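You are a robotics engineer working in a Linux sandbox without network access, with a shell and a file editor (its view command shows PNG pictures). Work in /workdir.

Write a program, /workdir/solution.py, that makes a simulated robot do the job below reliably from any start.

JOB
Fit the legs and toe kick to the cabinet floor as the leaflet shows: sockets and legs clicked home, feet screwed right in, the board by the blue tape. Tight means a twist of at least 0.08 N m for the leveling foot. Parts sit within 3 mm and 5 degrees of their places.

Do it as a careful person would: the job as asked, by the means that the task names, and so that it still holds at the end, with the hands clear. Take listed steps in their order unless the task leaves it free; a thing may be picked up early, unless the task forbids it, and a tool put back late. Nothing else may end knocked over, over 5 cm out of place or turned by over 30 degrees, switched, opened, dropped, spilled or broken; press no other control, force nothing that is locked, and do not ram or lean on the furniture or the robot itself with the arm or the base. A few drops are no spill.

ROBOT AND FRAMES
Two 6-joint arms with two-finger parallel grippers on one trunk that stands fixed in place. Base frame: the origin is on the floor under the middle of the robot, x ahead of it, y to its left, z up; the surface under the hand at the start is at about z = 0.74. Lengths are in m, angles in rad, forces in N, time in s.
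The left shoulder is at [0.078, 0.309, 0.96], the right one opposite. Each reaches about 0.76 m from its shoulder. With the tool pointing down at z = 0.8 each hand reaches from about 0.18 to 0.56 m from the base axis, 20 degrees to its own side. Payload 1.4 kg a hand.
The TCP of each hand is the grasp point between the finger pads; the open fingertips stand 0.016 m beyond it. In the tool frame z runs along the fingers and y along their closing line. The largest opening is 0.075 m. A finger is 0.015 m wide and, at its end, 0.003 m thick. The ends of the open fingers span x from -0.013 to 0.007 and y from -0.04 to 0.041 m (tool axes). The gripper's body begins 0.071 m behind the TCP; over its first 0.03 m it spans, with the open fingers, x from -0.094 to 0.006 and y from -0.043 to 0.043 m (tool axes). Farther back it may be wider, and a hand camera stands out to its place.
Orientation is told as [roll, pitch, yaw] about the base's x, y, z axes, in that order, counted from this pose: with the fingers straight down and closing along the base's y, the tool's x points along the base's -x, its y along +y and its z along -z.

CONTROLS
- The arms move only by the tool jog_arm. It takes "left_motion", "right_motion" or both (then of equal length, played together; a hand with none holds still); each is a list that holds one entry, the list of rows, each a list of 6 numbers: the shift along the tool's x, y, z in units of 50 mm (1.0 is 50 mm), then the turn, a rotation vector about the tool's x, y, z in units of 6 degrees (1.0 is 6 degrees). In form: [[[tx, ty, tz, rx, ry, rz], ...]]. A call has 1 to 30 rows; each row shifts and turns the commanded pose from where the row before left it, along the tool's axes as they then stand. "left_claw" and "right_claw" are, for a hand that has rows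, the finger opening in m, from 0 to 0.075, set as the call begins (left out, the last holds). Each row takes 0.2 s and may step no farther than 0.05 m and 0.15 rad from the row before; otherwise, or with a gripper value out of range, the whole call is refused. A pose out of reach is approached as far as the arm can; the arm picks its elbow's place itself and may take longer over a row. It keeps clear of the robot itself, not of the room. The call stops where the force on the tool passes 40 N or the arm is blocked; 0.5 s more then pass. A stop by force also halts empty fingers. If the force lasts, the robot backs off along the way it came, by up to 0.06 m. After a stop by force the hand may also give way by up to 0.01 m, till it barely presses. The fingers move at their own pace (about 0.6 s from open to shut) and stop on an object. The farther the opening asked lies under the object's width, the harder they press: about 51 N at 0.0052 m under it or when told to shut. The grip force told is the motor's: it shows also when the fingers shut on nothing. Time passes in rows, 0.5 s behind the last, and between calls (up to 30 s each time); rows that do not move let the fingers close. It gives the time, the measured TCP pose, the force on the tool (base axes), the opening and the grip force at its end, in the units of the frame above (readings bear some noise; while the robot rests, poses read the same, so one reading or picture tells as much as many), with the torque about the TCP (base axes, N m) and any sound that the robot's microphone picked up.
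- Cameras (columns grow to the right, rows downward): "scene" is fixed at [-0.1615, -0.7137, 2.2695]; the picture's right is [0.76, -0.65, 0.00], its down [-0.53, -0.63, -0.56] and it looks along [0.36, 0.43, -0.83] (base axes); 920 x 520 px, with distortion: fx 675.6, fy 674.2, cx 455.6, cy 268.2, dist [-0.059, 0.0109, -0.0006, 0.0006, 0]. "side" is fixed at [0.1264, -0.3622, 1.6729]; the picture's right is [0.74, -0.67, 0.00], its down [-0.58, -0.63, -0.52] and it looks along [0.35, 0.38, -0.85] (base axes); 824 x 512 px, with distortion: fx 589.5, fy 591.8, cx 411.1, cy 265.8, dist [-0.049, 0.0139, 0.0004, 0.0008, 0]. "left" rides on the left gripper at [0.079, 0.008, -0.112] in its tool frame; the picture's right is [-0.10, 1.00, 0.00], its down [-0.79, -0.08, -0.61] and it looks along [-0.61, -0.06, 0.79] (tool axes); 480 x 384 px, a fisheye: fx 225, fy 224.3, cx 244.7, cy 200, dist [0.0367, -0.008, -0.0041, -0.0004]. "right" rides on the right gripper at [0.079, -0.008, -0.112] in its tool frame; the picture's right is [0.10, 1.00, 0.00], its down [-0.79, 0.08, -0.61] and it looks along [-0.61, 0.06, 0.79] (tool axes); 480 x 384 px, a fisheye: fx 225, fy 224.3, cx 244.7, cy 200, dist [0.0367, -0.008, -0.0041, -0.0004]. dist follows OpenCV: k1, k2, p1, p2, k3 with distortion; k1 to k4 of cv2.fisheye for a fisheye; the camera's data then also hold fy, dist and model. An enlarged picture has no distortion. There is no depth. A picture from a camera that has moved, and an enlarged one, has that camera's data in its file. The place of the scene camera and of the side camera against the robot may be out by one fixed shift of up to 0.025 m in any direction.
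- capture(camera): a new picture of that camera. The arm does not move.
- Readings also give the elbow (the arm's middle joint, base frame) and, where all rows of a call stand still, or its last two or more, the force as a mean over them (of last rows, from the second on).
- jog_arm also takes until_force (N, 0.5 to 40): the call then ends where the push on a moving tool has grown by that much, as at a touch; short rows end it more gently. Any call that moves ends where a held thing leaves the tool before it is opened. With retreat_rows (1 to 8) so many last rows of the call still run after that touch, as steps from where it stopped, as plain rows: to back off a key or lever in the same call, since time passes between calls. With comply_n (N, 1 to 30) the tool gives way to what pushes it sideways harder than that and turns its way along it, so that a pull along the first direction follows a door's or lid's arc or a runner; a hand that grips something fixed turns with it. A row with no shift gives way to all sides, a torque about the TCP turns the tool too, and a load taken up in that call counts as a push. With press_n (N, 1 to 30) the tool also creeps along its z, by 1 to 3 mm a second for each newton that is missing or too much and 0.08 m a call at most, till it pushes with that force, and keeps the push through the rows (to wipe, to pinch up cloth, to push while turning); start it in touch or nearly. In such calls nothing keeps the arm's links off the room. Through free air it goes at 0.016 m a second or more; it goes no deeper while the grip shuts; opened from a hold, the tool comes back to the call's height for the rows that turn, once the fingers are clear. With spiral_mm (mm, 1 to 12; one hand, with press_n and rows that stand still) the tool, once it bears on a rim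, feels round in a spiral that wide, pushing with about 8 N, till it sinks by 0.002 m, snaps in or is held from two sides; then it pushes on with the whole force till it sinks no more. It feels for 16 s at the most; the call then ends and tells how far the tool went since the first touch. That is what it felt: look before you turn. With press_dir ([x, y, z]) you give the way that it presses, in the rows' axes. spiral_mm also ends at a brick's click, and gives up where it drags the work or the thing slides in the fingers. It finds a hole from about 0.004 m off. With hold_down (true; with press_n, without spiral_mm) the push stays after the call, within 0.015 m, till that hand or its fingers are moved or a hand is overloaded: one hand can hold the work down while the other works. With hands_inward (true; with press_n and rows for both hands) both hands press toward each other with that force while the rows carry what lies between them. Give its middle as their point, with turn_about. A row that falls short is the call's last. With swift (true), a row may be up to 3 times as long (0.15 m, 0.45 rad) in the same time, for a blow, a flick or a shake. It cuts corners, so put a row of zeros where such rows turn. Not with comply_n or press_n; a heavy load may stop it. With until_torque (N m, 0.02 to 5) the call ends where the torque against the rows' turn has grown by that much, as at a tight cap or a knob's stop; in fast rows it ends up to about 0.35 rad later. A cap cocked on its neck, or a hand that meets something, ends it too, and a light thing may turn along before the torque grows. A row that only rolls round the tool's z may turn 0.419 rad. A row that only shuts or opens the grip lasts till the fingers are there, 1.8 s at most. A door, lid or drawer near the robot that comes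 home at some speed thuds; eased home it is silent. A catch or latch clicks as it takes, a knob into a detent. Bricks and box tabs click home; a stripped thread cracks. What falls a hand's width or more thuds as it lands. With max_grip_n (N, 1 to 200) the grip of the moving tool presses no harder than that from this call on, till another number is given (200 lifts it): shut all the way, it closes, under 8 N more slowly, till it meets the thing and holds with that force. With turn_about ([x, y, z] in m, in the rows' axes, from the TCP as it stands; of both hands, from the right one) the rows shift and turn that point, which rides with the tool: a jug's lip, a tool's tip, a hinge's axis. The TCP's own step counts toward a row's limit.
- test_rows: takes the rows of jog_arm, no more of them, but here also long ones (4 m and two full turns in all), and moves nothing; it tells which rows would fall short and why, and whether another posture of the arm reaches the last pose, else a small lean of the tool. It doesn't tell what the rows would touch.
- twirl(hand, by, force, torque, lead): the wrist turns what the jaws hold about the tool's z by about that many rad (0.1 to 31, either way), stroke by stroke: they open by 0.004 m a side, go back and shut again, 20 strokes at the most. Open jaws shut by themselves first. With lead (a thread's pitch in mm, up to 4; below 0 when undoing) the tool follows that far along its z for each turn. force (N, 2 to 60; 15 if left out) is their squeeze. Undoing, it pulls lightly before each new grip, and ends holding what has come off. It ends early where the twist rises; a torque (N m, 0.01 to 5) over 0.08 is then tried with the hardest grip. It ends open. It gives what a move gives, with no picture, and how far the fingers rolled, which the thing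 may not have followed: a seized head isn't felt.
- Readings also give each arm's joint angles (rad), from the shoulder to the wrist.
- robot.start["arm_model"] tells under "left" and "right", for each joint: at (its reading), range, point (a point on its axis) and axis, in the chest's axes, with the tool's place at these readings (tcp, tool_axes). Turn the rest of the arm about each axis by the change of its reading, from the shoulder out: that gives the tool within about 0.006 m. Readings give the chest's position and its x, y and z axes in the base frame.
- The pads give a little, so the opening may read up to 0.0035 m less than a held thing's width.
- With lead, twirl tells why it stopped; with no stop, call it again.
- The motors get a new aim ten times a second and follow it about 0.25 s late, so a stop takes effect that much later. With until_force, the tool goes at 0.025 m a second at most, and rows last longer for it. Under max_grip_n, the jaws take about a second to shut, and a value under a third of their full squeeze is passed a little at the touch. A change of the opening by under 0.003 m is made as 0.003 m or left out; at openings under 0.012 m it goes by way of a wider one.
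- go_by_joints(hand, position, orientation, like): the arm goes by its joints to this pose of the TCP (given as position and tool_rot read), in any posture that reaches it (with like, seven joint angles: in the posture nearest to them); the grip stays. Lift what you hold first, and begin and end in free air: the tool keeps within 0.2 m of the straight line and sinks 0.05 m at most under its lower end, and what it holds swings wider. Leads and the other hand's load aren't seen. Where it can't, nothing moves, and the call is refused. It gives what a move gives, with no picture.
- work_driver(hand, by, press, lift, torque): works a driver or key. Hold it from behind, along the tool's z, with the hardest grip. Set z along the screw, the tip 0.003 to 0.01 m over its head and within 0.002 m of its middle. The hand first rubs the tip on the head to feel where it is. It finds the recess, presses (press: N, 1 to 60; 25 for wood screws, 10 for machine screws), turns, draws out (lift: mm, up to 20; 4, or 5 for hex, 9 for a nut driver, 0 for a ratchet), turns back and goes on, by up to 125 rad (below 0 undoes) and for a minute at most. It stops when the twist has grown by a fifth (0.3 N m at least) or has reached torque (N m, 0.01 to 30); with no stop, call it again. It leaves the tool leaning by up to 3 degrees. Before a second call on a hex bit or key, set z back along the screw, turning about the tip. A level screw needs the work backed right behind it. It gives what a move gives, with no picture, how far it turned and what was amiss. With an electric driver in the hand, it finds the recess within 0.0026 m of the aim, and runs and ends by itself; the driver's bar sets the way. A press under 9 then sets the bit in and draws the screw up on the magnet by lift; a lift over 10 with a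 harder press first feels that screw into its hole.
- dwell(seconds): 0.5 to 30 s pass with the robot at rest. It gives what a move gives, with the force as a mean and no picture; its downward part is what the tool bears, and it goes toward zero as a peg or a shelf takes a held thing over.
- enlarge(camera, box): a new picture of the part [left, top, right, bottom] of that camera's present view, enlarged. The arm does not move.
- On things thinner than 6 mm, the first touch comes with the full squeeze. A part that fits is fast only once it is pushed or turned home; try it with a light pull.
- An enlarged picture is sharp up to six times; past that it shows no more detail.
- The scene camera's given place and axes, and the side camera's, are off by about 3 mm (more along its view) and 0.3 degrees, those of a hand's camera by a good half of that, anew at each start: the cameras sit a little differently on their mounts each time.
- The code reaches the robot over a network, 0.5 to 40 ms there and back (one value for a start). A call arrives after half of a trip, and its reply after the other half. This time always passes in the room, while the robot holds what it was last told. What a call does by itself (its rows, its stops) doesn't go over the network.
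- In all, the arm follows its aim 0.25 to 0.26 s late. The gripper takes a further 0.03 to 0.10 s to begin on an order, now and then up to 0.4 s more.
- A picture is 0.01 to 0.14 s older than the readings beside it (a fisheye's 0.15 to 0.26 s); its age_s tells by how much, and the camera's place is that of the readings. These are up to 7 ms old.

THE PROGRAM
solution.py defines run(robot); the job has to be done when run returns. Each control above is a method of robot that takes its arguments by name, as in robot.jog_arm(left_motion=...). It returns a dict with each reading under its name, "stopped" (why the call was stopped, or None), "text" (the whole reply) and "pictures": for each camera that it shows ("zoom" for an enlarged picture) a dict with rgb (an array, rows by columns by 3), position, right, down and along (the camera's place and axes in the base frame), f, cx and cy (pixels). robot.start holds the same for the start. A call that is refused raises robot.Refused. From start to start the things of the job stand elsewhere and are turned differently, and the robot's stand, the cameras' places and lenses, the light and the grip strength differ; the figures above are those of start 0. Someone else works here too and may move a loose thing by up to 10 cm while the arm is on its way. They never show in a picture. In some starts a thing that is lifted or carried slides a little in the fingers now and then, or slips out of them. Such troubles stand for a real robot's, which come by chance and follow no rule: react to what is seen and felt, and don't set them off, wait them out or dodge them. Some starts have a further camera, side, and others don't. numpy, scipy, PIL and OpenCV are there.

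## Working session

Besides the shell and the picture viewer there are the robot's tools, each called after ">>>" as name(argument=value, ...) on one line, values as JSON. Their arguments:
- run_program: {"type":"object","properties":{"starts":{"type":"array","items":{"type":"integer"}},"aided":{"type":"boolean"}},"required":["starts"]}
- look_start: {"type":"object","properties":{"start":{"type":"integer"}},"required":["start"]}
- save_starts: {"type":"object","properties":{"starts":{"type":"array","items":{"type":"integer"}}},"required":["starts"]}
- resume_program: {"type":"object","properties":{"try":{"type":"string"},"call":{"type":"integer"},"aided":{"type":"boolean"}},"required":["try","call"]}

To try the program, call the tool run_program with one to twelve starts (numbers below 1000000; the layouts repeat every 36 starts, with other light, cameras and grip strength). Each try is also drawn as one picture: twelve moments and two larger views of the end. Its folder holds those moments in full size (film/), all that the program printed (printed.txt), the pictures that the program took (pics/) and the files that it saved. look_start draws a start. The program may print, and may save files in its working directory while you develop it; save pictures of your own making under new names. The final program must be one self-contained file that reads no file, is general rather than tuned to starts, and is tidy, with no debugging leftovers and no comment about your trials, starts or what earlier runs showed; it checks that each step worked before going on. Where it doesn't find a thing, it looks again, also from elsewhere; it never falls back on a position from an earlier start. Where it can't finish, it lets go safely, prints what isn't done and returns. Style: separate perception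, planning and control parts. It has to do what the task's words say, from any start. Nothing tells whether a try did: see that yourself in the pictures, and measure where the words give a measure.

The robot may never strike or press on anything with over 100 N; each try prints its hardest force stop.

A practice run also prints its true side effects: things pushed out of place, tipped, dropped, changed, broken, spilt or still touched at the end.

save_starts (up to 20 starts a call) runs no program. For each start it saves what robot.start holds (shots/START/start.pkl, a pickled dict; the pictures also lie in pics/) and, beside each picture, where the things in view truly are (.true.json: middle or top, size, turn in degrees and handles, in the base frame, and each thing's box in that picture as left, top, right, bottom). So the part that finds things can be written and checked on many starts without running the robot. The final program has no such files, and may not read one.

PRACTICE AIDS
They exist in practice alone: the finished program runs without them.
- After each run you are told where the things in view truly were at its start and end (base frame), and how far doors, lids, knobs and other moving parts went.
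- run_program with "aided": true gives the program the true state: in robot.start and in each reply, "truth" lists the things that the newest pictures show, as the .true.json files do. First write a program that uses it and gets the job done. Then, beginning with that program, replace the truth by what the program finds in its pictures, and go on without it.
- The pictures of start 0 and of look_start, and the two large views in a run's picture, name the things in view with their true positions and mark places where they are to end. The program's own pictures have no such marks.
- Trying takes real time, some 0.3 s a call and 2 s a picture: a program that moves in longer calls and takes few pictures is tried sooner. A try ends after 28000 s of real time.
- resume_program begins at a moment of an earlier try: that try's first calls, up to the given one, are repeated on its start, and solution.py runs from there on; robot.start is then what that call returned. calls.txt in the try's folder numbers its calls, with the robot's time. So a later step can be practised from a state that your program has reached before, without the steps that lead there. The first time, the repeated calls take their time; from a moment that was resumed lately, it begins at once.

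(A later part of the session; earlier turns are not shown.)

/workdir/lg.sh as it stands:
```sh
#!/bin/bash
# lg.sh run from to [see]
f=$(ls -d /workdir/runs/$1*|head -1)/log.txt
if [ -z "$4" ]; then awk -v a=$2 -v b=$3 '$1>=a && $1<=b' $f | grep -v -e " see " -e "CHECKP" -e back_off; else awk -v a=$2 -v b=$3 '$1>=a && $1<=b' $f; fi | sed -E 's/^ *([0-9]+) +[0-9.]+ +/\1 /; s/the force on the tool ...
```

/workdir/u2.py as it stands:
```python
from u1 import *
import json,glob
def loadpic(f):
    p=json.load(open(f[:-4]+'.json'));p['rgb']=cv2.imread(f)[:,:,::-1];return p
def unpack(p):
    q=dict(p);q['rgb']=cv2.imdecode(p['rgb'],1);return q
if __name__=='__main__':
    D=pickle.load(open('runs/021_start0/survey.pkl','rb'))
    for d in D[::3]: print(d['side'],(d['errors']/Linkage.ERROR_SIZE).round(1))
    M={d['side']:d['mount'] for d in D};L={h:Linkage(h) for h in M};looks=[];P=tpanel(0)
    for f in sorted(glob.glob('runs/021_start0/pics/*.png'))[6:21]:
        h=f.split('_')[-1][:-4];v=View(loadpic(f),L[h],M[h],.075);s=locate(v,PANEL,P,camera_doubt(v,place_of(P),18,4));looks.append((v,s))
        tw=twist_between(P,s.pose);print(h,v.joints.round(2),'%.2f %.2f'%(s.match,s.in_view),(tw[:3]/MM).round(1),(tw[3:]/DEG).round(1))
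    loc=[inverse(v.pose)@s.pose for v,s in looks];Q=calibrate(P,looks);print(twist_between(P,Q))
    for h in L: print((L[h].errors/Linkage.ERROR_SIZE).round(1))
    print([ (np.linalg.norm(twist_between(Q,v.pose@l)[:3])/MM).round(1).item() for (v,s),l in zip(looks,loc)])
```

```bash
cd /workdir; grep -n "def " src/e_job.py; awk '/def find_board/,0' src/e_job.py
```

```text
16:    def __init__(self, world, arms, planner):
19:    def park(self, arm):
23:    def go(self, arm, joints, claw=None, alone=True, exact=True):
33:    def look_at(self, point, distance, arms=None, alone=True, **wishes):
42:    def post_watcher(self, arm, point, distance, slant, hiders=(), across=False):
53:    def on_panel(self, x, y, z=0.0):
58:    def find_panel(self):
70:    def learn_arms(self):
90:    def check_panel(self):
97:    def in_the_way(self, arm, without=()):
106:    def match_panel(self, arm, view):
117:    def sight_panel(self, arm, view):
125:    def guard_leaflet(self, board_pose):
130:    def find_board(self, touched=False):
155:    def find_leaflet(self, board):
168:    def survey(self):
180:    def missing(self):
184:    def find_missing(self, rounds=2):
196:    def look_into(self, shape, hole):
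210:    def look_over(self, spot, shapes, **wishes):
232:    def on_table(self, point):
236:    def sight(self, arm, thing, again=False):
255:    def learn_ends(self, leg):
267:    def sight_load(self, arm, margin, view=None):
276:        def unsure(slide):
292:    def sight_fitted(self, arm, view, thing, lean=1.0, rise=0.3, spin=0.1):
300:    def gauge(self, arm, hole, lean):
319:    def height_of_fitted(self, arm, shape, hole, rise=3.0):
330:    def check_clicked(self):
342:    def clip_turn(self, watcher, hole):
354:    def gauge_board(self, board, eyes, unsure):
370:    def gauge_left_board(self, board, eyes):
386:    def inspect_board(self, board):
391:    def watch_board(self, arm, face=False):
395:    def gauge_held_board(self, arm, watcher, unsure=HELD_BOARD):
    def find_board(self, touched=False):
        """Look for the board behind the panel. One that has been touched may be on the panel too, or stand askew."""
        self.world.loose = [thing for thing in self.world.loose if thing.shape is not BOARD]
        spots = [(x, y, TABLE_Z - PANEL_Z) for x, y in itertools.product((0, -0.08, 0.08), (0.2, 0.16, 0.25, 0.3))]
        spots += [(0, 0.116, HOME_HEIGHT[BOARD]), (0, 0, 0)] * touched
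        for distance, slant in ((0.42, 35), (0.5, 50), (0.35, 20)):
            arm, view = self.look_at(self.on_panel(0, 0.17), distance, slant=slant * DEG)
            if view and self.match_panel(arm, view):
                panel, others, best = self.world.panel.pose, self.in_the_way(arm), None
                unsure = doubt((25, 18, 8), (5, 2, 5), panel) if touched else doubt((25, 18, 1), (0.7, 0.3, 5), panel)
                for spot in spots:
                    sighting = locate_board(view, panel @ shift(*spot), unsure, others)
                    if sighting.good(best.match if best else 0.62, 0.25):
                        best = sighting
                    if best and best.match > 0.85:
                        break
                if best:
                    self.world.move_panel(level(panel, PANEL_Z))
                    board = Thing(BOARD, self.world.panel.pose @ inverse(panel) @ best.pose)
                    self.world.loose.append(board)
                    if touched:
                        self.gauge_board(board, [self.watch_board(arm), arm], doubt((5, 8, 6), (4, 2, 2), panel))
                    return board
        raise Setback("the board is not to be seen")

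    def find_leaflet(self, board):
        frame = level(board.pose, TABLE_Z)
        self.guard_leaflet(frame)
        view = self.look_at(apply(frame, np.array([0, 0.14, 0.15])), 0.55, slant=65 * DEG)[1]
        if view:
            unsure = doubt((18, 15, 2), (1.5, 0.4, 4), frame)
            best = max((locate(view, LEAFLET, frame @ shift(x, 0.06, 0) @ LEAFLET_LEAN, unsure, [board]) for x in np.arange(-0.16, 0.17, 0.04)),
                       key=lambda sighting: sighting.match * sighting.in_view ** 0.3)
            if best.good(0.55, 0.25):
                self.world.fixtures = [thing for thing in self.world.fixtures if thing.shape is not LEAFLET] + [Thing(LEAFLET, best.pose)]

    # ---------------------------------------------------------------- the small parts

    def survey(self):
        """Find everything that is laid out on the table."""
        self.world.loose = []
        self.find_leaflet(self.find_board())
        for spot, shapes in self.PART_SPOTS:
            self.look_over(self.on_panel(*spot), shapes)
        rack = find_rack(self.world.panel, self.world.at_hand(SOCKET))
        if rack is not None:
            self.world.fixtures += [Thing(RACK, rack), Thing(RACK, rack @ shift(RACK_SPAN, 0, 0))]
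        self.find_missing()
        self.world.ground = TABLE_Z

    def missing(self):
        held = [arm.load.thing.shape for arm in self.arms if arm.load]
        return [shape for shape in (SOCKET, LEG, FOOT, CLIP) if self.world.missing(shape) > held.count(shape)]

    def find_missing(self, rounds=2):
        """Look for parts that are not accounted for: where one was last seen, then everywhere, and again from other sides."""
        near, self.world.last_seen = self.world.last_seen, None
        spots = [self.on_panel(x, y) for (x, y), _ in self.PART_SPOTS] + [self.on_panel(x, y) for x in (-0.12, 0.12) for y in (-0.04, 0.18)]
        if near is not None:
            spots = [np.r_[near[:2], PANEL_Z]] + sorted(spots, key=lambda spot: np.linalg.norm(spot - near))
        with self.world.hands_over(0.08):
            for attempt, spot in itertools.product(range(rounds), spots):
                if self.missing():
                    bearing, slant = self.planner.random.uniform((-50, -10), (50, 45)) if attempt else (0, 22)
                    self.look_over(spot, self.missing(), bearing=bearing * DEG, slant=slant * DEG)

    def look_into(self, shape, hole):
        """See whether a part that was lost over its place stands in it."""
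        home, near = self.world.home(shape, hole), self.world.last_seen
        if not self.world.missing(shape) or near is not None and np.linalg.norm((near - place_of(home))[:2]) > 60 * MM:
            return
        arm, view = self.look_at(apply(home, shape.middle), 0.3, slant=45 * DEG)
        if view:
            self.sight_panel(arm, view)
            guess, others = self.world.home(shape, hole) @ shift(0, 0, 6 * MM), self.in_the_way(arm)
            zoom = arm.view(apply(guess, shape.middle), shape.radius + 30 * MM)
            sighting = locate(zoom, shape, guess, doubt((1.5, 1.5, 5), (3, 3, 12)), others)
            if sighting.good(0.7, 0.25) and has_colour(zoom, shape, sighting.pose, others):
                self.world.loose.append(Thing(shape, sighting.pose))

    def look_over(self, spot, shapes, **wishes):
        """Enlarge each blot of the right colour round a spot, and note the parts that are found."""
        arm, view = self.look_at(spot, 0.36, **wishes)
        for group in ((SOCKET, LEG), (FOOT,), (CLIP,)) if view else ():
            tried = []
            while len(tried) < 12 and set(group) & set(shapes) & set(self.missing()):
                others = self.in_the_way(arm)
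                known = others + [thing for thing in self.world.fixtures if thing.shape is LEAFLET and CLIP not in group]
                seeds = [seed for seed in blobs(view, group[0], spot, 0.25, known)
                         if self.on_table(seed) and all(np.linalg.norm(seed - old) > 18 * MM for old in tried)]
                if not seeds:
                    break
                tried.append(seeds[0])
                support = self.world.support(seeds[0])
                seed = view.on_plane(view.project(seeds[0]), support + 22 * MM)
                zoom = arm.view(seed, 0.085)
                thing = identify(zoom, group, seed, support, others)
                if thing and thing.shape in self.missing() and all(np.linalg.norm(thing.middle - other.middle) > 25 * MM for other in others):
                    self.world.loose.append(thing)
                    if not thing.ends_known:
                        tell_ends(zoom, thing, others)

    def on_table(self, point):
        x, y, _ = apply(inverse(self.world.panel.pose), point)
        return -0.56 < x < 0.62 and -0.26 < y < 0.44

    def sight(self, arm, thing, again=False):
        """Measure a loose thing anew, with less doubt if that is done again. If it is gone, strike it off."""
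        shape, others, millimetres = thing.shape, self.in_the_way(arm, [thing]), 2.0 if again else 4.0
        view = arm.view(thing.middle, shape.radius + 25 * MM)
        unsure = camera_doubt(view, thing.middle, millimetres, 0.6) + doubt((millimetres, millimetres, 0.5), (0.6, 0.6, millimetres))
        sighting = locate(view, shape, thing.pose, unsure, others)
        if sighting.match < 0.7 and (not again or sighting.match < 0.5):
            other = identify(view, [shape], thing.middle, self.world.support(thing.middle), others, sighting.match + 0.15)
            if other:
                thing.pose, thing.ends_known = other.pose, other.ends_known
                raise Setback(f"a {shape.name} lies otherwise than it seemed")
        strayed = np.linalg.norm(apply(sighting.pose, shape.middle) - thing.middle) > 12 * MM
        if not sighting.good(0.65 if strayed else 0.5, 0.1) or strayed and not has_colour(view, shape, sighting.pose, others):
            self.world.lose(thing)
            raise Setback(f"a {shape.name} is not where it was")
        thing.pose = sighting.pose
        if not thing.ends_known:
            tell_ends(view, thing, others)

    def learn_ends(self, leg):
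        """Look along a leg until it shows which of its ends is open."""
        axis = leg.pose[:3, 2]
        for aside, slant in itertools.product((0, 25, -25), (50, 35, 65)):
            if not leg.ends_known:
                arm = min(self.arms, key=lambda arm: np.linalg.norm(leg.middle - arm.linkage.base))
                bearing = wrap(2 * (np.arctan2(axis[1], axis[0]) - np.arctan2(*(leg.middle - arm.linkage.base)[1::-1]))) / 2
                if self.look_at(leg.middle, 0.26, [arm], bearing=bearing + aside * DEG, slant=slant * DEG)[1]:
                    self.sight(arm, leg)

    # ---------------------------------------------------------------- the work in hand

    def sight_load(self, arm, margin, view=None):
        """Measure how the held part sits between the fingers; returns whether the view shows it.

        It keeps its seat unless another one fits the picture better by the margin.
        """
        load, shape = arm.load, arm.load.thing.shape
        others, guess = self.in_the_way(arm, [load.thing]), arm.pose @ load.seat
        view = view or arm.view(load.thing.middle, shape.radius + 15 * MM)

        def unsure(slide):
            spin = doubt(0.1, (0.1, 0.1, 4 * slide), guess)
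            return doubt((2.5 * slide, min(1.5, 3 * slide), 2.5 * slide), (slide, 4 * slide, slide), arm.pose) + spin

        best = refine(view, shape, guess, guess, unsure(0.12 if margin else 0.6), others)
        if margin:
            best.pose = guess
        for slide, lead in ((1, margin + 0.04), (3.5, max(margin, 0.25))):
            if best.match + best.detail + lead < 1.95:
                other = locate(view, shape, guess, unsure(slide), others)
                if other.match + other.detail > max(best.match + best.detail + lead, 1.25):
                    best = other
        if best.good(0.55, 0.08):
            load.seat, load.thing.pose = inverse(arm.pose) @ best.pose, best.pose
        return best.good(0.55, 0.08)

    def sight_fitted(self, arm, view, thing, lean=1.0, rise=0.3, spin=0.1):
        """Measure a fitted part, which may lean about its hole, stand high or be turned by so many degrees and millimetres."""
        unsure = pivot_doubt((thing.middle - place_of(self.world.panel.pose)) * UP, (1, 1, rise), (lean, lean, spin)) + doubt(0.5, 0.05)
        sighting = locate(view, thing.shape, thing.pose, unsure, self.in_the_way(arm, [thing]))
        if sighting.good(0.5, 0.05):
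            thing.pose = sighting.pose
        return sighting.good(0.5, 0.05)

    def gauge(self, arm, hole, lean):
        """Measure the held part and what is to take it, which may lean by so many degrees; returns the part's home."""
        shape = arm.load.thing.shape
        panel = self.sight_panel(arm, arm.view())
        home = self.world.home(shape, hole)
        top, bottom = apply(arm.load.thing.pose, 2 * shape.middle[2] * UP), apply(home, (DEPTH[shape] - 20 * MM) * UP)
        zoom = arm.view((top + bottom) / 2, np.linalg.norm(top - bottom) / 2 + 35 * MM)
        self.sight_load(arm, 0.4, zoom)
        if shape is SOCKET:
            closer = refine(zoom, PANEL, panel.pose, panel.pose, panel.covariance, self.in_the_way(arm))
            if closer.good(0.6, 0):
                self.world.move_panel(closer.pose)
            return self.world.home(shape, hole)
        receiver = self.world.fitted[RECEIVER[shape], hole]
        receiver.pose = self.world.home(receiver.shape, hole)
        self.sight_fitted(arm, zoom, receiver, lean)
        home = home @ turn("z", CLIP_LEAD)
        return spun_like(receiver.pose @ shift(0, 0, HOME_HEIGHT[shape] - HOME_HEIGHT[receiver.shape]), home)

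    def height_of_fitted(self, arm, shape, hole, rise=3.0):
        """Measure a part in its place; returns how far it stands over its home, or None if it is not seen there."""
        thing = self.world.fitted[shape, hole]
        self.sight_panel(arm, arm.view())
        before = thing.pose
        if not self.sight_fitted(arm, arm.view(thing.middle, shape.radius + 25 * MM), thing, 1.2, rise, 3.0):
            return None
        if shape.round:
            thing.pose = spun_like(thing.pose, before)
        return apply(inverse(self.world.home(shape, hole)), thing.middle)[2] - shape.middle[2]

    def check_clicked(self):
        """After a pop, look which of the parts that were clicked in has come out."""
        for arm in self.arms:
            arm.pops = 0
        for hole in HOLES:
            shape = next((shape for shape in (LEG, SOCKET) if (shape, hole) in self.world.fitted), None)
            arm = shape and (FOOT, hole) not in self.world.fitted and self.look_at(self.world.fitted[shape, hole].middle, 0.3, slant=45 * DEG)[0]
            if arm:
                height = self.height_of_fitted(arm, shape, hole)
                if height is None or height > 2.5 * MM:
                    self.world.unfit(shape, hole)

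    def clip_turn(self, watcher, hole):
        """The clockwise angle that takes a fitted clip to its home; None if its channel is hidden."""
        self.sight_panel(watcher, watcher.view())
        clip, home = self.world.fitted[CLIP, hole], self.world.home(CLIP, hole)
        zoom = watcher.view(apply(home, CLIP.middle), 75 * MM)
        pose = find_channel(zoom, home, self.in_the_way(watcher, [clip]))
        if pose is None:
            return None
        clip.pose = pose
        self.sight_fitted(watcher, zoom, clip, lean=0.3, spin=4)
        return yaw_of(inverse(home) @ clip.pose)

    def gauge_board(self, board, eyes, unsure):
        """Measure the board against the panel with these arms' cameras; returns how well the first of them made it out, or 0.

        The pose that the last of them sees is noted.
        """
        local, seen = inverse(self.world.panel.pose) @ board.pose, []
        for eye in eyes:
            view = eye.view(self.on_panel(0, 0.06, 0.03), 0.27) if eye is not eyes[-1] else eye.view()
            self.sight_panel(eye, view)
            sighting = locate_board(view, self.world.panel.pose @ local, unsure, self.in_the_way(eye, [board]))
            seen.append(sighting.match * sighting.good(0.6, 0.05))
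            if all(seen):
                local, unsure = inverse(self.world.panel.pose) @ sighting.pose, sighting.covariance + doubt(0.4, 0.1)
        board.pose = self.world.panel.pose @ local
        return seen[0]

    def gauge_left_board(self, board, eyes):
        """Measure the board that has been let go in its channels; returns the twist by which it is off its home, or None."""
        middle, best = shift(*BOARD.middle), (0.0, None)
        for lean in (2, 9):
            home = self.world.home(BOARD, None)
            board.pose = home @ shift(0, 0.5 * MM, 0) @ turn("x", -lean * DEG)
            match = self.gauge_board(board, eyes, pivot_doubt(BOARD.middle, (2.5, 0.8, 0.7), (3, 0.2, 0.2), home))
            if match > best[0]:
                best = match, inverse(self.world.home(BOARD, None)) @ board.pose
            if match > 0.88:
                break
        if not best[0]:
            return None
        board.pose = self.world.home(BOARD, None) @ best[1]
        return twist_between(middle, best[1] @ middle)

    def inspect_board(self, board):
        """Bring both cameras to bear on the board in its channels, and measure it."""
        arm = self.look_at(self.on_panel(0, 0.09, 0.04), 0.3, slant=30 * DEG)[0]
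        return arm and self.gauge_left_board(board, [self.watch_board(arm), arm])

    def watch_board(self, arm, face=False):
        """Have the other hand's camera watch the board from its end, or else look at its face; returns that other arm."""
        return self.post_watcher(arm, self.on_panel(0, 0.11, 0.04 + 0.07 * face), 0.5, 55 * DEG, across=face)

    def gauge_held_board(self, arm, watcher, unsure=HELD_BOARD):
        """Measure the held board with the other hand's camera and then with the holding hand's own; returns its home."""
        load, board = arm.load, arm.load.thing
        self.sight_panel(arm, arm.view())
        board.pose = arm.pose @ load.seat
        if not self.gauge_board(board, [watcher, arm], doubt(*unsure, board.pose)):
            raise Setback("the board in the hand can't be made out")
        load.seat = inverse(arm.pose) @ board.pose
        return self.world.home(BOARD, None)
```

```bash
cd /workdir; cat src/b_see.py | sed -n 1,300p
```

```text
# ======================================================================================
# Perception
# ======================================================================================


def picture_pose(picture):
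    """The pose of a picture's camera, as the robot reads it."""
    pose = shift(*picture["position"])
    pose[:3, :3] = Rotation.from_matrix(np.c_[picture["right"], picture["down"], picture["along"]]).as_matrix()
    return pose


class View:
    """A picture from a hand camera; mount is the camera's pose in the tool frame."""

    def __init__(self, picture, linkage, mount, opening):
        self.linkage, self.mount = linkage, mount
        self.joints = linkage.backward(picture_pose(picture) @ inverse(mount))
        self.rgb = np.asarray(picture["rgb"], np.float32)
        self.log = np.log(self.rgb + 10)
        self.focal = np.array([picture["f"], picture.get("fy") or picture["f"]])
        self.centre = np.array([picture["cx"], picture["cy"]])
        self.fisheye = picture["dist"] if picture.get("model") == "fisheye" else None
        self.size = np.array(self.rgb.shape[1::-1])
        self.update_pose()
        self.open = self._open_pixels(opening)

    def update_pose(self):
        self.pose = self.linkage.camera_pose(self.joints, self.mount)
        self.eye = place_of(self.pose)

    def _bent(self, angle):
        return angle * np.polyval([*self.fisheye[::-1], 1.0], angle ** 2)

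    def pixels_of(self, local):
        if self.fisheye is None:
            return self.centre + self.focal * local[..., :2] / np.maximum(local[..., 2:], 1e-3)
        off_axis = np.hypot(local[..., 0], local[..., 1]) + 1e-12
        angle = np.minimum(np.arctan2(off_axis, local[..., 2]), 1.5)
        return self.centre + self.focal * local[..., :2] * (self._bent(angle) / off_axis)[..., None]

    def project(self, points):
        return self.pixels_of((points - self.eye) @ self.pose[:3, :3])

    def on_plane(self, pixels, height):
        """Where the rays of these pixels meet a level plane."""
        flat = (np.asarray(pixels, float) - self.centre) / self.focal
        if self.fisheye is not None:
            angles = np.linspace(0, 1.5, 150)
            flat = unit(flat) * np.tan(np.interp(np.linalg.norm(flat, axis=-1, keepdims=True), self._bent(angles), angles))
        rays = np.concatenate([flat, np.ones_like(flat[..., :1])], -1) @ self.pose[:3, :3].T
        return self.eye + rays * (height - self.eye[2]) / np.minimum(rays[..., 2:], -1e-3)

    def scale(self, point):
        """Pixels per metre at a point."""
        return self.focal[0] / np.linalg.norm(point - self.eye)

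    def fill(self, mask, pixels, value):
        hull = cv2.convexHull(np.clip(pixels, -4000, 4000).round().astype(np.int32))
        cv2.fillConvexPoly(mask, hull, value)

    def _open_pixels(self, opening):
        """Mask of the pixels that show neither the robot's hand nor the rim of the lens."""
        mask = np.zeros(self.rgb.shape[:2], np.uint8)
        mask[3:-3, 3:-3] = 1
        if self.fisheye is not None:
            mask &= cv2.circle(np.zeros_like(mask), tuple(int(c) for c in self.centre), int(1.1 * self.focal[0]), 1, -1)
        bodies = [HAND_BODY.corners()]
        for side, outline in itertools.product((-1, 1), (FINGER[:4], FINGER[2:6], FINGER[4:])):
            x, z, thickness = outline.T
            bodies.append(np.vstack([np.c_[x, side * (opening / 2 + out), z] for out in (0 * x, thickness)]))
        for corners in bodies:
            padded = (corners[:, None] + 2.5 * MM * np.vstack([np.eye(3), -np.eye(3)])).reshape(-1, 3)
            spans = (corners[:, None] + corners[None]).reshape(-1, 3) / 2
            self.fill(mask, self.pixels_of(apply(inverse(self.mount), np.vstack([padded, spans]))), 0)
        return mask.astype(np.float32)

    def meets(self, points, thing, margin):
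        """The multiple of the way to each point at which the sight meets a thing, swollen by the margin."""
        rays, entries = points - self.eye, np.full(len(points), np.inf)
        near = np.linalg.norm(np.cross(unit(rays), thing.middle - self.eye), axis=1) < thing.shape.radius + 2 * margin
        if near.any():
            entries[near] = thing.shape.entry(apply(inverse(thing.pose), self.eye), rays[near] @ thing.pose[:3, :3], -margin)
        return entries

    def shows(self, points, others=(), tints=None):
        """Which points are in the picture, not hidden by the hand or the others, and not seen against those tints."""
        seen = sample(self.open, self.project(points)) > 0.5
        for thing in others:
            seen &= self.meets(points, thing, 1 * MM) > (9.0 if np.array_equal(thing.shape.tints, tints) else 0.985)
        return seen


def sample(image, pixels):
    """Image values at an array of pixel places; zero outside the image."""
    if pixels.size == 0:
        return np.zeros(pixels.shape[:-1] + image.shape[2:])
    grid = pixels.reshape(-1, pixels.shape[-2] if pixels.ndim > 1 else 1, 2).astype(np.float32)
    return cv2.remap(image, grid, None, cv2.INTER_LINEAR).reshape(pixels.shape[:-1] + image.shape[2:])


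class Outline:
    """The edges of a shape that a view should show, and how they move in it when the shape moves."""

    def __init__(self, view, shape, pose, others=()):
        eye = apply(inverse(pose), view.eye)
        edges = np.vstack([shape.edges] + [self._flanks(solid, eye, shape.spacing) for solid in shape.solids if solid.round])
        rays = edges[:, :3] - eye
        if shape.flat:
            side = edges[:, 2] * (np.cross(edges[:, 3:], UP) * rays).sum(1) * view.focal[0] / (rays ** 2).sum(1)
            seen = (edges[:, 2] == 0) | (side > 3)  # a lower edge shows where the side over it is some pixels wide
        else:
            seen = shape.entry(eye, rays, 0.3 * MM) > 1
        seen &= np.linalg.norm(np.cross(edges[:, 3:], unit(rays)), axis=1) > 0.2
        self.expected = np.count_nonzero(seen)
        seen &= view.shows(apply(pose, edges[:, :3]), others, shape.tints)
        edges, rays = edges[seen], rays[seen]
        across = np.cross(edges[:, 3:], UP) if shape.flat else unit(np.cross(edges[:, 3:], rays))
        if shape.flat:
            self.border = np.ones(len(edges), bool)
        else:
            ahead, behind = (np.isfinite(shape.entry(eye, rays + side * 1.2 * MM * across)) for side in (1, -1))
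            self.border = ahead != behind
            across[ahead & ~behind] *= -1
        self.view, self.shape = view, shape
        self.points, self.tangents, self.across = edges[:, :3], edges[:, 3:], across
        self.move_to(pose)

    @staticmethod
    def _flanks(solid, eye, spacing):
        """The two lines along which the sight grazes a cylinder."""
        radius, (bottom, top) = solid.half[0] / MM, (solid.middle[2] + np.array([-1, 1]) * solid.half[2]) / MM
        spread = np.arccos(min(1.0, solid.half[0] / (np.hypot(*eye[:2]) + 1e-9)))
        feet = [radius * np.array([np.cos(a), np.sin(a)]) for a in np.arctan2(eye[1], eye[0]) + np.array([-spread, spread])]
        return np.vstack([line((*foot, bottom), (*foot, top), spacing) for foot in feet])[:None if spread > 0.2 else 0]

    def move_to(self, pose):
        """Project the edges anew; flow tells how their pixels follow a twist about the shape's middle."""
        points, rotation = apply(pose, self.points), pose[:3, :3]
        self.pixels = self.view.project(points)
        slope = np.stack([self.view.project(points + 1e-5 * axis) - self.pixels for axis in np.eye(3)], -1) / 1e-5
        tangents = unit(np.einsum("nij,nj->ni", slope, self.tangents @ rotation.T))
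        self.normals = tangents[:, ::-1] * [1, -1]
        self.normals *= np.sign(np.einsum("ni,nij,nj->n", self.normals, slope, self.across @ rotation.T))[:, None]
        levers = points - apply(pose, self.shape.middle)
        self.flow = np.concatenate([slope, np.cross(levers[:, None], slope)], -1)
        self.normal_flow = np.einsum("ni,nij->nj", self.normals, self.flow)


@dataclass
class Sighting:
    pose: np.ndarray
    covariance: np.ndarray
    match: float  # share of the edges in view, or of the border alone, that the picture bears out
    detail: float  # that share of all those edges
    in_view: float  # share of the edges that nothing hides

    def good(self, match=0.55, in_view=0.25):
        return self.match >= match and self.in_view >= in_view


def doubt(millimetres, degrees, frame=np.eye(4)):
    """Covariance of a twist from its standard deviations along and about a frame's axes."""
    axes = np.kron(np.eye(2), frame[:3, :3])
    sizes = np.r_[np.broadcast_to(millimetres, 3) * MM, np.broadcast_to(degrees, 3) * DEG]
    return axes @ np.diag(sizes ** 2) @ axes.T


def search(view, shape, pose, covariance, others=(), rounds=7, count=500):
    """Coarse pose: draw poses round the guess and close in on those whose border has the most contrast."""
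    outline = Outline(view, shape, pose, others)
    if np.count_nonzero(outline.border) < 10:
        return pose, 0.0
    random = np.random.default_rng(0)
    tinted = view.log @ shape.tints.T
    scale = view.scale(apply(pose, shape.middle))
    reaches = np.maximum(np.array([1.3, shape.spacing * (4.8 if shape.flat else 1.6)]) * MM * scale, [1.5, 2.0])
    information, spread, total, best = inverse(covariance), 2.0 * covariance, np.zeros(6), 0.0
    for _ in range(rounds):
        used = np.flatnonzero(outline.border)
        used = used[::1 + len(used) // 160]
        twists = random.standard_normal((count, 6)) @ np.linalg.cholesky(spread).T
        twists[0] = 0
        reach = np.clip(0.7 * np.sqrt(np.mean((twists @ outline.normal_flow[used].T) ** 2)), *reaches)
        image = np.atleast_3d(cv2.blur(tinted, (2 * int(0.7 * reach) + 1,) * 2))
        pixels = outline.pixels[used] + (twists @ outline.flow[used].reshape(-1, 6).T).reshape(count, -1, 2)
        inner, outer = pixels - reach * outline.normals[used], pixels + reach * outline.normals[used]
        contrast = np.tanh(1.3 * (sample(image, inner) - sample(image, outer)).max(-1))
        scores = (contrast * sample(view.open, inner) * sample(view.open, outer)).mean(1)
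        order = np.argsort(0.004 * np.einsum("ni,ij,nj->n", twists + total, information, twists + total) - scores)
        elite = twists[order[:count // 16]]
        step, best = elite[:len(elite) // 3].mean(0), scores[order[0]]
        spread = 1.3 * (elite - step).T @ (elite - step) / len(elite) + 0.04 * spread
        pose, total = moved(pose, step, apply(pose, shape.middle)), total + step
        outline.move_to(pose)
    return pose, float(best)


def find_edges(view, outline, reach):
    """Offset along each normal to the best edge within reach, and how clear that edge is."""
    steps = np.arange(-reach - 3, reach + 3.01, 0.5)
    colours = sample(view.rgb, outline.pixels[:, None] + steps[:, None] * outline.normals[:, None]) + 10
    light = colours ** 1.6
    slope = np.linalg.norm(gaussian_filter1d(light, 1.6, axis=1, order=1), axis=2)
    change = gaussian_filter1d(np.log(colours), 1.6, axis=1, order=1) * 5
    contrast = np.where(outline.border[:, None], outline.shape.contrast(-change), 1.2 * np.linalg.norm(change, axis=2))
    peaks = np.zeros(slope.shape, bool)
    peaks[:, 1:-1] = (slope[:, 1:-1] >= slope[:, :-2]) & (slope[:, 1:-1] > slope[:, 2:])
    merit = peaks * (np.abs(steps) <= reach) * np.clip(contrast, 0, 0.8) * (1 - 0.5 * (steps / reach) ** 2)
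    rows, best = np.arange(len(merit)), np.clip(merit.argmax(1), 1, len(steps) - 2)
    before, at, after = (slope[rows, best + k] for k in (-1, 0, 1))
    offsets = steps[best] + 0.25 * np.clip((before - after) / np.minimum(before - 2 * at + after, -1e-6), -1, 1)
    return offsets, np.clip((merit[rows, best] - 0.08) / 0.2, 0, 1)


def refine(view, shape, pose, guess, covariance, others=()):
    """Exact pose: fit the shape's edges to those of the picture, starting near them."""
    information = inverse(covariance)
    grain = max(0.6, 0.35 * MM * view.scale(apply(pose, shape.middle)))
    centred = shift(*shape.middle)
    for width in (4.0, 2.5, 1.6, 1.0, 1.0):
        outline = Outline(view, shape, pose, others)
        if np.count_nonzero(outline.border) < 10:
            return Sighting(guess, covariance, 0.0, 0.0, 0.0)
        offsets, clear = find_edges(view, outline, round(2 * width * grain) + 1)
        trust = 1 / (1 + clear.sum() / (40 if shape.flat else 12)) / grain ** 2  # neighbouring points err alike
        flow, strayed, twist = outline.normal_flow, twist_between(guess @ centred, pose @ centred), np.zeros(6)
        for _ in range(4):
            misses = offsets - flow @ twist
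            weights = trust * clear * np.where(outline.border, 1, 0.6) / (1 + (misses / (width * grain)) ** 2) ** 2
            normal = flow.T @ (flow * weights[:, None]) + information
            twist = np.linalg.solve(normal, flow.T @ (weights * offsets) - information @ strayed)
        pose = moved(pose, twist, apply(pose, shape.middle))
    hits = (np.abs(offsets - flow @ twist) < 1.6 * grain) & (clear > 0.4)
    plain = outline.points[:, 2] == 0 if shape.flat else outline.border
    return Sighting(pose, inverse(normal), max(hits[plain].sum() / max(plain.sum(), 1), hits.mean()), hits.mean(), len(hits) / outline.expected)


def locate(view, shape, guess, covariance, others=()):
    """Where a thing is that should be near the guess."""
    starts = [search(view, shape, guess, covariance, others)[0], guess]
    sightings = [refine(view, shape, starts[0], guess, covariance, others)]
    if sightings[0].detail < 0.97 if shape.flat else sightings[0].match < 0.85:
        starts[0] = search(view, shape, guess, 2 * covariance, others, rounds=9, count=1200)[0]
        sightings += [refine(view, shape, start, guess, covariance, others) for start in starts]
    return max(sightings, key=lambda sighting: (sighting.match + sighting.detail) * min(sighting.in_view, 0.5) ** 0.3)


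def locate_board(view, guess, covariance, others):
    """Like locate; but since some of the board's long edges fit in many places, a middling fit is tried anew from round about."""
    best, random = locate(view, BOARD, guess, covariance, others), np.random.default_rng(0)
    for twist in random.multivariate_normal(np.zeros(6), 2 * covariance, 6):
        if best.match < 0.85:
            start = search(view, BOARD, moved(guess, twist, apply(guess, BOARD.middle)), covariance, others, rounds=9)[0]
            other = refine(view, BOARD, start, guess, covariance, others)
            best = other if other.match > best.match + 0.05 else best
    return best


def carried(lever):
    """The matrix that takes a twist about one point to the same twist about a point that lies the lever away."""
    matrix = np.eye(6)
    matrix[:3, 3:] = np.cross(np.eye(3), lever).T
    return matrix


def pivot_doubt(lever, millimetres, degrees, frame=np.eye(4)):
    """Covariance of a thing's twist when it may shift, and turn about a pivot from which it lies the lever away."""
    return carried(lever) @ doubt(millimetres, degrees, frame) @ carried(lever).T


def camera_doubt(view, point, millimetres, degrees):
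    """Covariance of a thing's seeming twist about a point, when the camera's own pose is in doubt."""
    return pivot_doubt(point - view.eye, millimetres, degrees)


def from_above(view, image, xs, ys, height):
    """The image laid out on a level grid, and the mask of the cells that the view shows."""
    pixels = view.project(np.stack(np.broadcast_arrays(xs[None], ys[:, None], height), -1))
    return sample(image, pixels), sample(view.open, pixels)


def guess_panel(view, count=4):
    """The likeliest poses of a bright oblong with a blue strip on it."""
    cell = 6 * MM
    xs, ys = np.arange(-0.05, 0.95, cell), np.arange(-0.6, 0.8, cell)
    log, shown = from_above(view, view.log, xs, ys, PANEL_Z)
    bright, blue = log[..., 2], log[..., 2] - log[..., 0]
    bright = np.tanh(3 * (bright - np.percentile(bright[shown > 0], 95) + 0.4)) * shown
    blue = np.tanh(3 * np.maximum(blue - np.median(blue[bright > 0.5]) - 0.2, 0)) * shown
    grid = np.stack(np.meshgrid(*[np.arange(-48, 49) * cell] * 2, [0.0]), -1)[:, :, 0]
    found = []
    for yaw in np.arange(0, 360, 4) * DEG:
        x, y, _ = np.moveaxis(apply(turn("z", -yaw), grid), -1, 0) / MM
        outside = np.maximum(np.abs(x) - 205, np.abs(y) - 135)
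        strip = (np.abs(x) < 100) & (np.abs(y - 86) < 16)
        inner, outer = (outside < 0) & (outside > -36), (outside > 0) & (outside < 36)
        score = (cv2.filter2D(bright.astype(np.float32), -1, (inner / inner.sum() - outer / outer.sum()).astype(np.float32))
```

```bash
cd /workdir; cat w0.py; ./lg.sh 052_start84 313 327 1; grep -n "HELD_BOARD\s*[,=]\|SHIFTED_BOARD\s*[,=]" src/*.py; sed -n 1,52p src/e_job.py; sed -n 90,128p src/e_job.py
```

```text
from u2 import *
import os
SHAPES={s.name:s for s in (CLIP_RING,CLIP_CHANNEL,PANEL,SOCKET,LEG,FOOT,CLIP,BOARD,LEAFLET,RACK,ROBOT_BEAM,HAND,LINK)}
def rundir(r): return sorted(glob.glob('/workdir/runs/%s*'%r),key=len)[0]
def pics(r): return sorted([f for f in glob.glob(rundir(r)+'/pics/*.png') if not os.path.basename(f).startswith('000_')],key=lambda f:int(os.path.basename(f).split('_')[0]))
def views(r): return pickle.load(open(rundir(r)+'/views.pkl','rb'))
def remake(r,d):
    L=Linkage(d['side']);L.errors=d['errors'];v=View(loadpic(pics(r)[d['pic']-1]),L,d['mount'],d['width'])
    return v,SHAPES[d['shape']],[Thing(SHAPES[n],p) for n,p in d['others']]
def show(r,ks,n=3,name='a',size=400):
    V=views(r);ims=[]
    for k in ks:
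        ds=[d for d in V if d['pic']==k]
        if ds:
            X=[(remake(r,d),d) for d in ds];v=X[0][0][0];im=draw(v,[(x[1],d['pose'],x[2]) for x,d in X],size/v.size[1])
        else: im=cv2.imread(pics(r)[k-1]);im=cv2.resize(im,None,fx=size/im.shape[0],fy=size/im.shape[0],interpolation=cv2.INTER_AREA)
        cv2.putText(im,str(k),(5,20),0,.7,(0,0,255),2);ims.append(im)
    sheet(ims,n,name)
if __name__=='__main__':
    import sys;show(sys.argv[1],eval(sys.argv[2]),*map(eval,sys.argv[3:4]),size=int(sys.argv[4]) if len(sys.argv)>4 else 400)
313 insert_board left
316 post_watcher > [118.2 -316.3 330.9]
317 see #134 panel m1.00 d1.00 v0.34 [1.1 -0.2 1.0][-0.2 -0.1 -0.0]
318 see #135 panel m1.00 d1.00 v0.68 [1.9 2.0 4.2][0.7 -0.2 -0.3]
318 see #135 board m0.93 d0.72 v0.82 [3.3 -3.1 -3.1][0.6 -7.0 -0.3]
319 see #136 panel m1.00 d1.00 v0.35 [-1.9 -2.0 -3.6][-0.7 -0.1 0.3]
319 see #136 board m0.63 d0.63 v0.23 [4.1 -0.5 -1.9][0.1 -0.7 0.3]
319 gauge_held_board > [-3.7 17.4 48.1][13.3 1.3 0.5] F[5. -0. -3.] T:board[-3.0 117.0 106.0] t5 y1
324 post_watcher > [397.8 7.7 324.9]
325 see #138 panel m1.00 d1.00 v0.34 [0.3 -0.2 0.8][-0.3 -0.1 0.1]
326 see #139 panel m0.96 d0.93 v0.71 [-4.0 0.6 -3.8][0.2 0.3 0.1]
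326 see #139 board m0.44 d0.44 v0.69 [1.3 1.5 1.6][-0.7 0.9 -0.1]
327 see #140 panel m1.00 d1.00 v0.34 [3.9 -0.7 3.6][-0.2 -0.1 -0.1]
327 see #140 board m0.90 d0.65 v0.23 [-0.0 0.0 -0.1][-0.0 -0.2 -0.1]
327 PRINT Setback: the board in the hand can't be made out.
327 back_off left
src/e_job.py:4:HELD_BOARD, SHIFTED_BOARD = ((4, 4, 3), (2, 1.5, 1)), ((12, 6, 10), (4, 5, 2))


# How far off a board in the hand may be, in millimetres and degrees: as it is, and when it may have slid in the fingers.
HELD_BOARD, SHIFTED_BOARD = ((4, 4, 3), (2, 1.5, 1)), ((12, 6, 10), (4, 5, 2))


class Scout:
    """Moves the arms through free air and keeps the world model true with their cameras."""

    # Spots to look at, in the panel's frame, and the kinds of part that are laid out there.
    PART_SPOTS = [((-0.33, -0.04), (SOCKET, LEG)), ((-0.33, 0.18), (SOCKET, LEG)), ((0.35, -0.04), (FOOT, CLIP)), ((0.35, 0.18), (FOOT, CLIP))]
    # Looks that show an arm's errors: place along the panel, distance, and bearing, slant and roll in degrees.
    TRIAL_LOOKS = [(0.05, 0.42, 0, 30, 0), (0.1, 0.33, 35, 25, -35), (0.1, 0.33, -35, 25, 35), (0.12, 0.3, 0, 55, 0),
                   (0.1, 0.3, 20, 10, 70), (0.1, 0.3, -20, 10, -70), (0.14, 0.26, 0, 15, 0), (0.24, 0.3, 0, 35, 0)]

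    def __init__(self, world, arms, planner):
        self.world, self.arms, self.planner = world, arms, planner

    def park(self, arm):
        if np.abs(arm.joints - PARKED).max() > 0.1:
            arm.travel(*self.planner.route(arm, PARKED, arm.width))

    def go(self, arm, joints, claw=None, alone=True, exact=True):
        """Bring an arm to these joint angles, or near them; the other one first gets out of the way."""
        if self.world.panel:
            self.world.move_panel(level(self.world.panel.pose, PANEL_Z))
        for other in self.arms:
            if alone and other is not arm and not other.load:
                self.park(other)
        if not arm.travel(*self.planner.route(arm, joints, max(arm.width, claw or 0)), claw) and exact:
            raise Setback(f"the {arm.side} arm fell short of its goal")

    def look_at(self, point, distance, arms=None, alone=True, **wishes):
        """Bring the best placed free hand's camera to bear on a point; returns the arm and its view, or None twice."""
        choices = [(*self.planner.viewpoint(arm, point, distance, alone=alone, **wishes), arm) for arm in arms or self.arms if not arm.load]
        _, joints, arm = min(choices, key=lambda choice: choice[0])
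        if joints is None:
            return None, None
        self.go(arm, joints, WIDEST, alone, exact=False)
        return arm, arm.view()

    def post_watcher(self, arm, point, distance, slant, hiders=(), across=False):
        """Have the other hand's camera look along the panel, or across it, at a point where this arm works; returns that other arm."""
        watcher = next(other for other in self.arms if other is not arm)
        outward, (along, sight) = point - watcher.linkage.base, self.world.panel.pose[:3, :2].T
        sight = sight if across else along * np.sign(along @ (arm.linkage.base - watcher.linkage.base))
        hiders = [*hiders, *arm.body()] + [thing for thing in self.world.things() if thing.shape in (BOARD, LEAFLET, FOOT)]
        bearing = np.clip(wrap(np.arctan2(sight[1], sight[0]) - np.arctan2(outward[1], outward[0])), -60 * DEG, 60 * DEG)
        if not self.look_at(point, distance, [watcher], False, bearing=bearing, slant=slant, hiders=hiders)[1]:
            raise Setback(f"the {watcher.side} hand finds no place from which to watch")
        return watcher

    def check_panel(self):
        """Look whether the panel has been moved, with the hands kept high."""
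        with self.world.hands_over(0.12):
            arm, view = self.look_at(place_of(self.world.panel.pose), 0.42)
            if not view or not self.match_panel(arm, view):
                self.world.move_panel(self.find_panel()[1].pose)

    def in_the_way(self, arm, without=()):
        """The things that may hide something from an arm's camera."""
        for other in self.arms:
            if other.load:
                other.load.thing.pose = other.pose @ other.load.seat
        things = self.world.things() + [other.load.thing for other in self.arms if other.load]
        things += [part for other in self.arms if other is not arm for part in other.body()]
        return [thing for thing in things if thing not in without and thing.shape not in (PANEL, RACK, LEAFLET)]

    def match_panel(self, arm, view):
        """Set the panel, with all that is fitted to it, where this view shows it; returns the sighting, or None."""
        guess, others = self.world.panel.pose, self.in_the_way(arm)
        for slide in (3, 14):
            unsure = camera_doubt(view, place_of(guess), 4, 0.8) + doubt((slide, slide, 0.1), (0.1, 0.1, slide / 4))
            sighting = locate(view, PANEL, guess, unsure, others)
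            if sighting.good(0.62, 0.08):
                self.world.move_panel(sighting.pose)
                return sighting
        return None

    def sight_panel(self, arm, view):
        sighting = self.match_panel(arm, view)
        if not sighting:
            raise Setback("the cabinet floor is not where it was")
        return sighting

    # ---------------------------------------------------------------- the board and the leaflet

    def guard_leaflet(self, board_pose):
        """Keep the hands out of all the room behind the board in which the leaflet may stand."""
        self.world.fixtures = [thing for thing in self.world.fixtures if thing.shape is not LEAFLET] + [
            Thing(LEAFLET, level(board_pose, TABLE_Z) @ shift(x, 0.045, 0) @ LEAFLET_LEAN) for x in (-0.1, 0.1)]
```

```bash
cd /workdir; OMP_NUM_THREADS=1 python w0.py 052_start84 "[135,136,139,140]" 2 560
```

```text
(no output)
```

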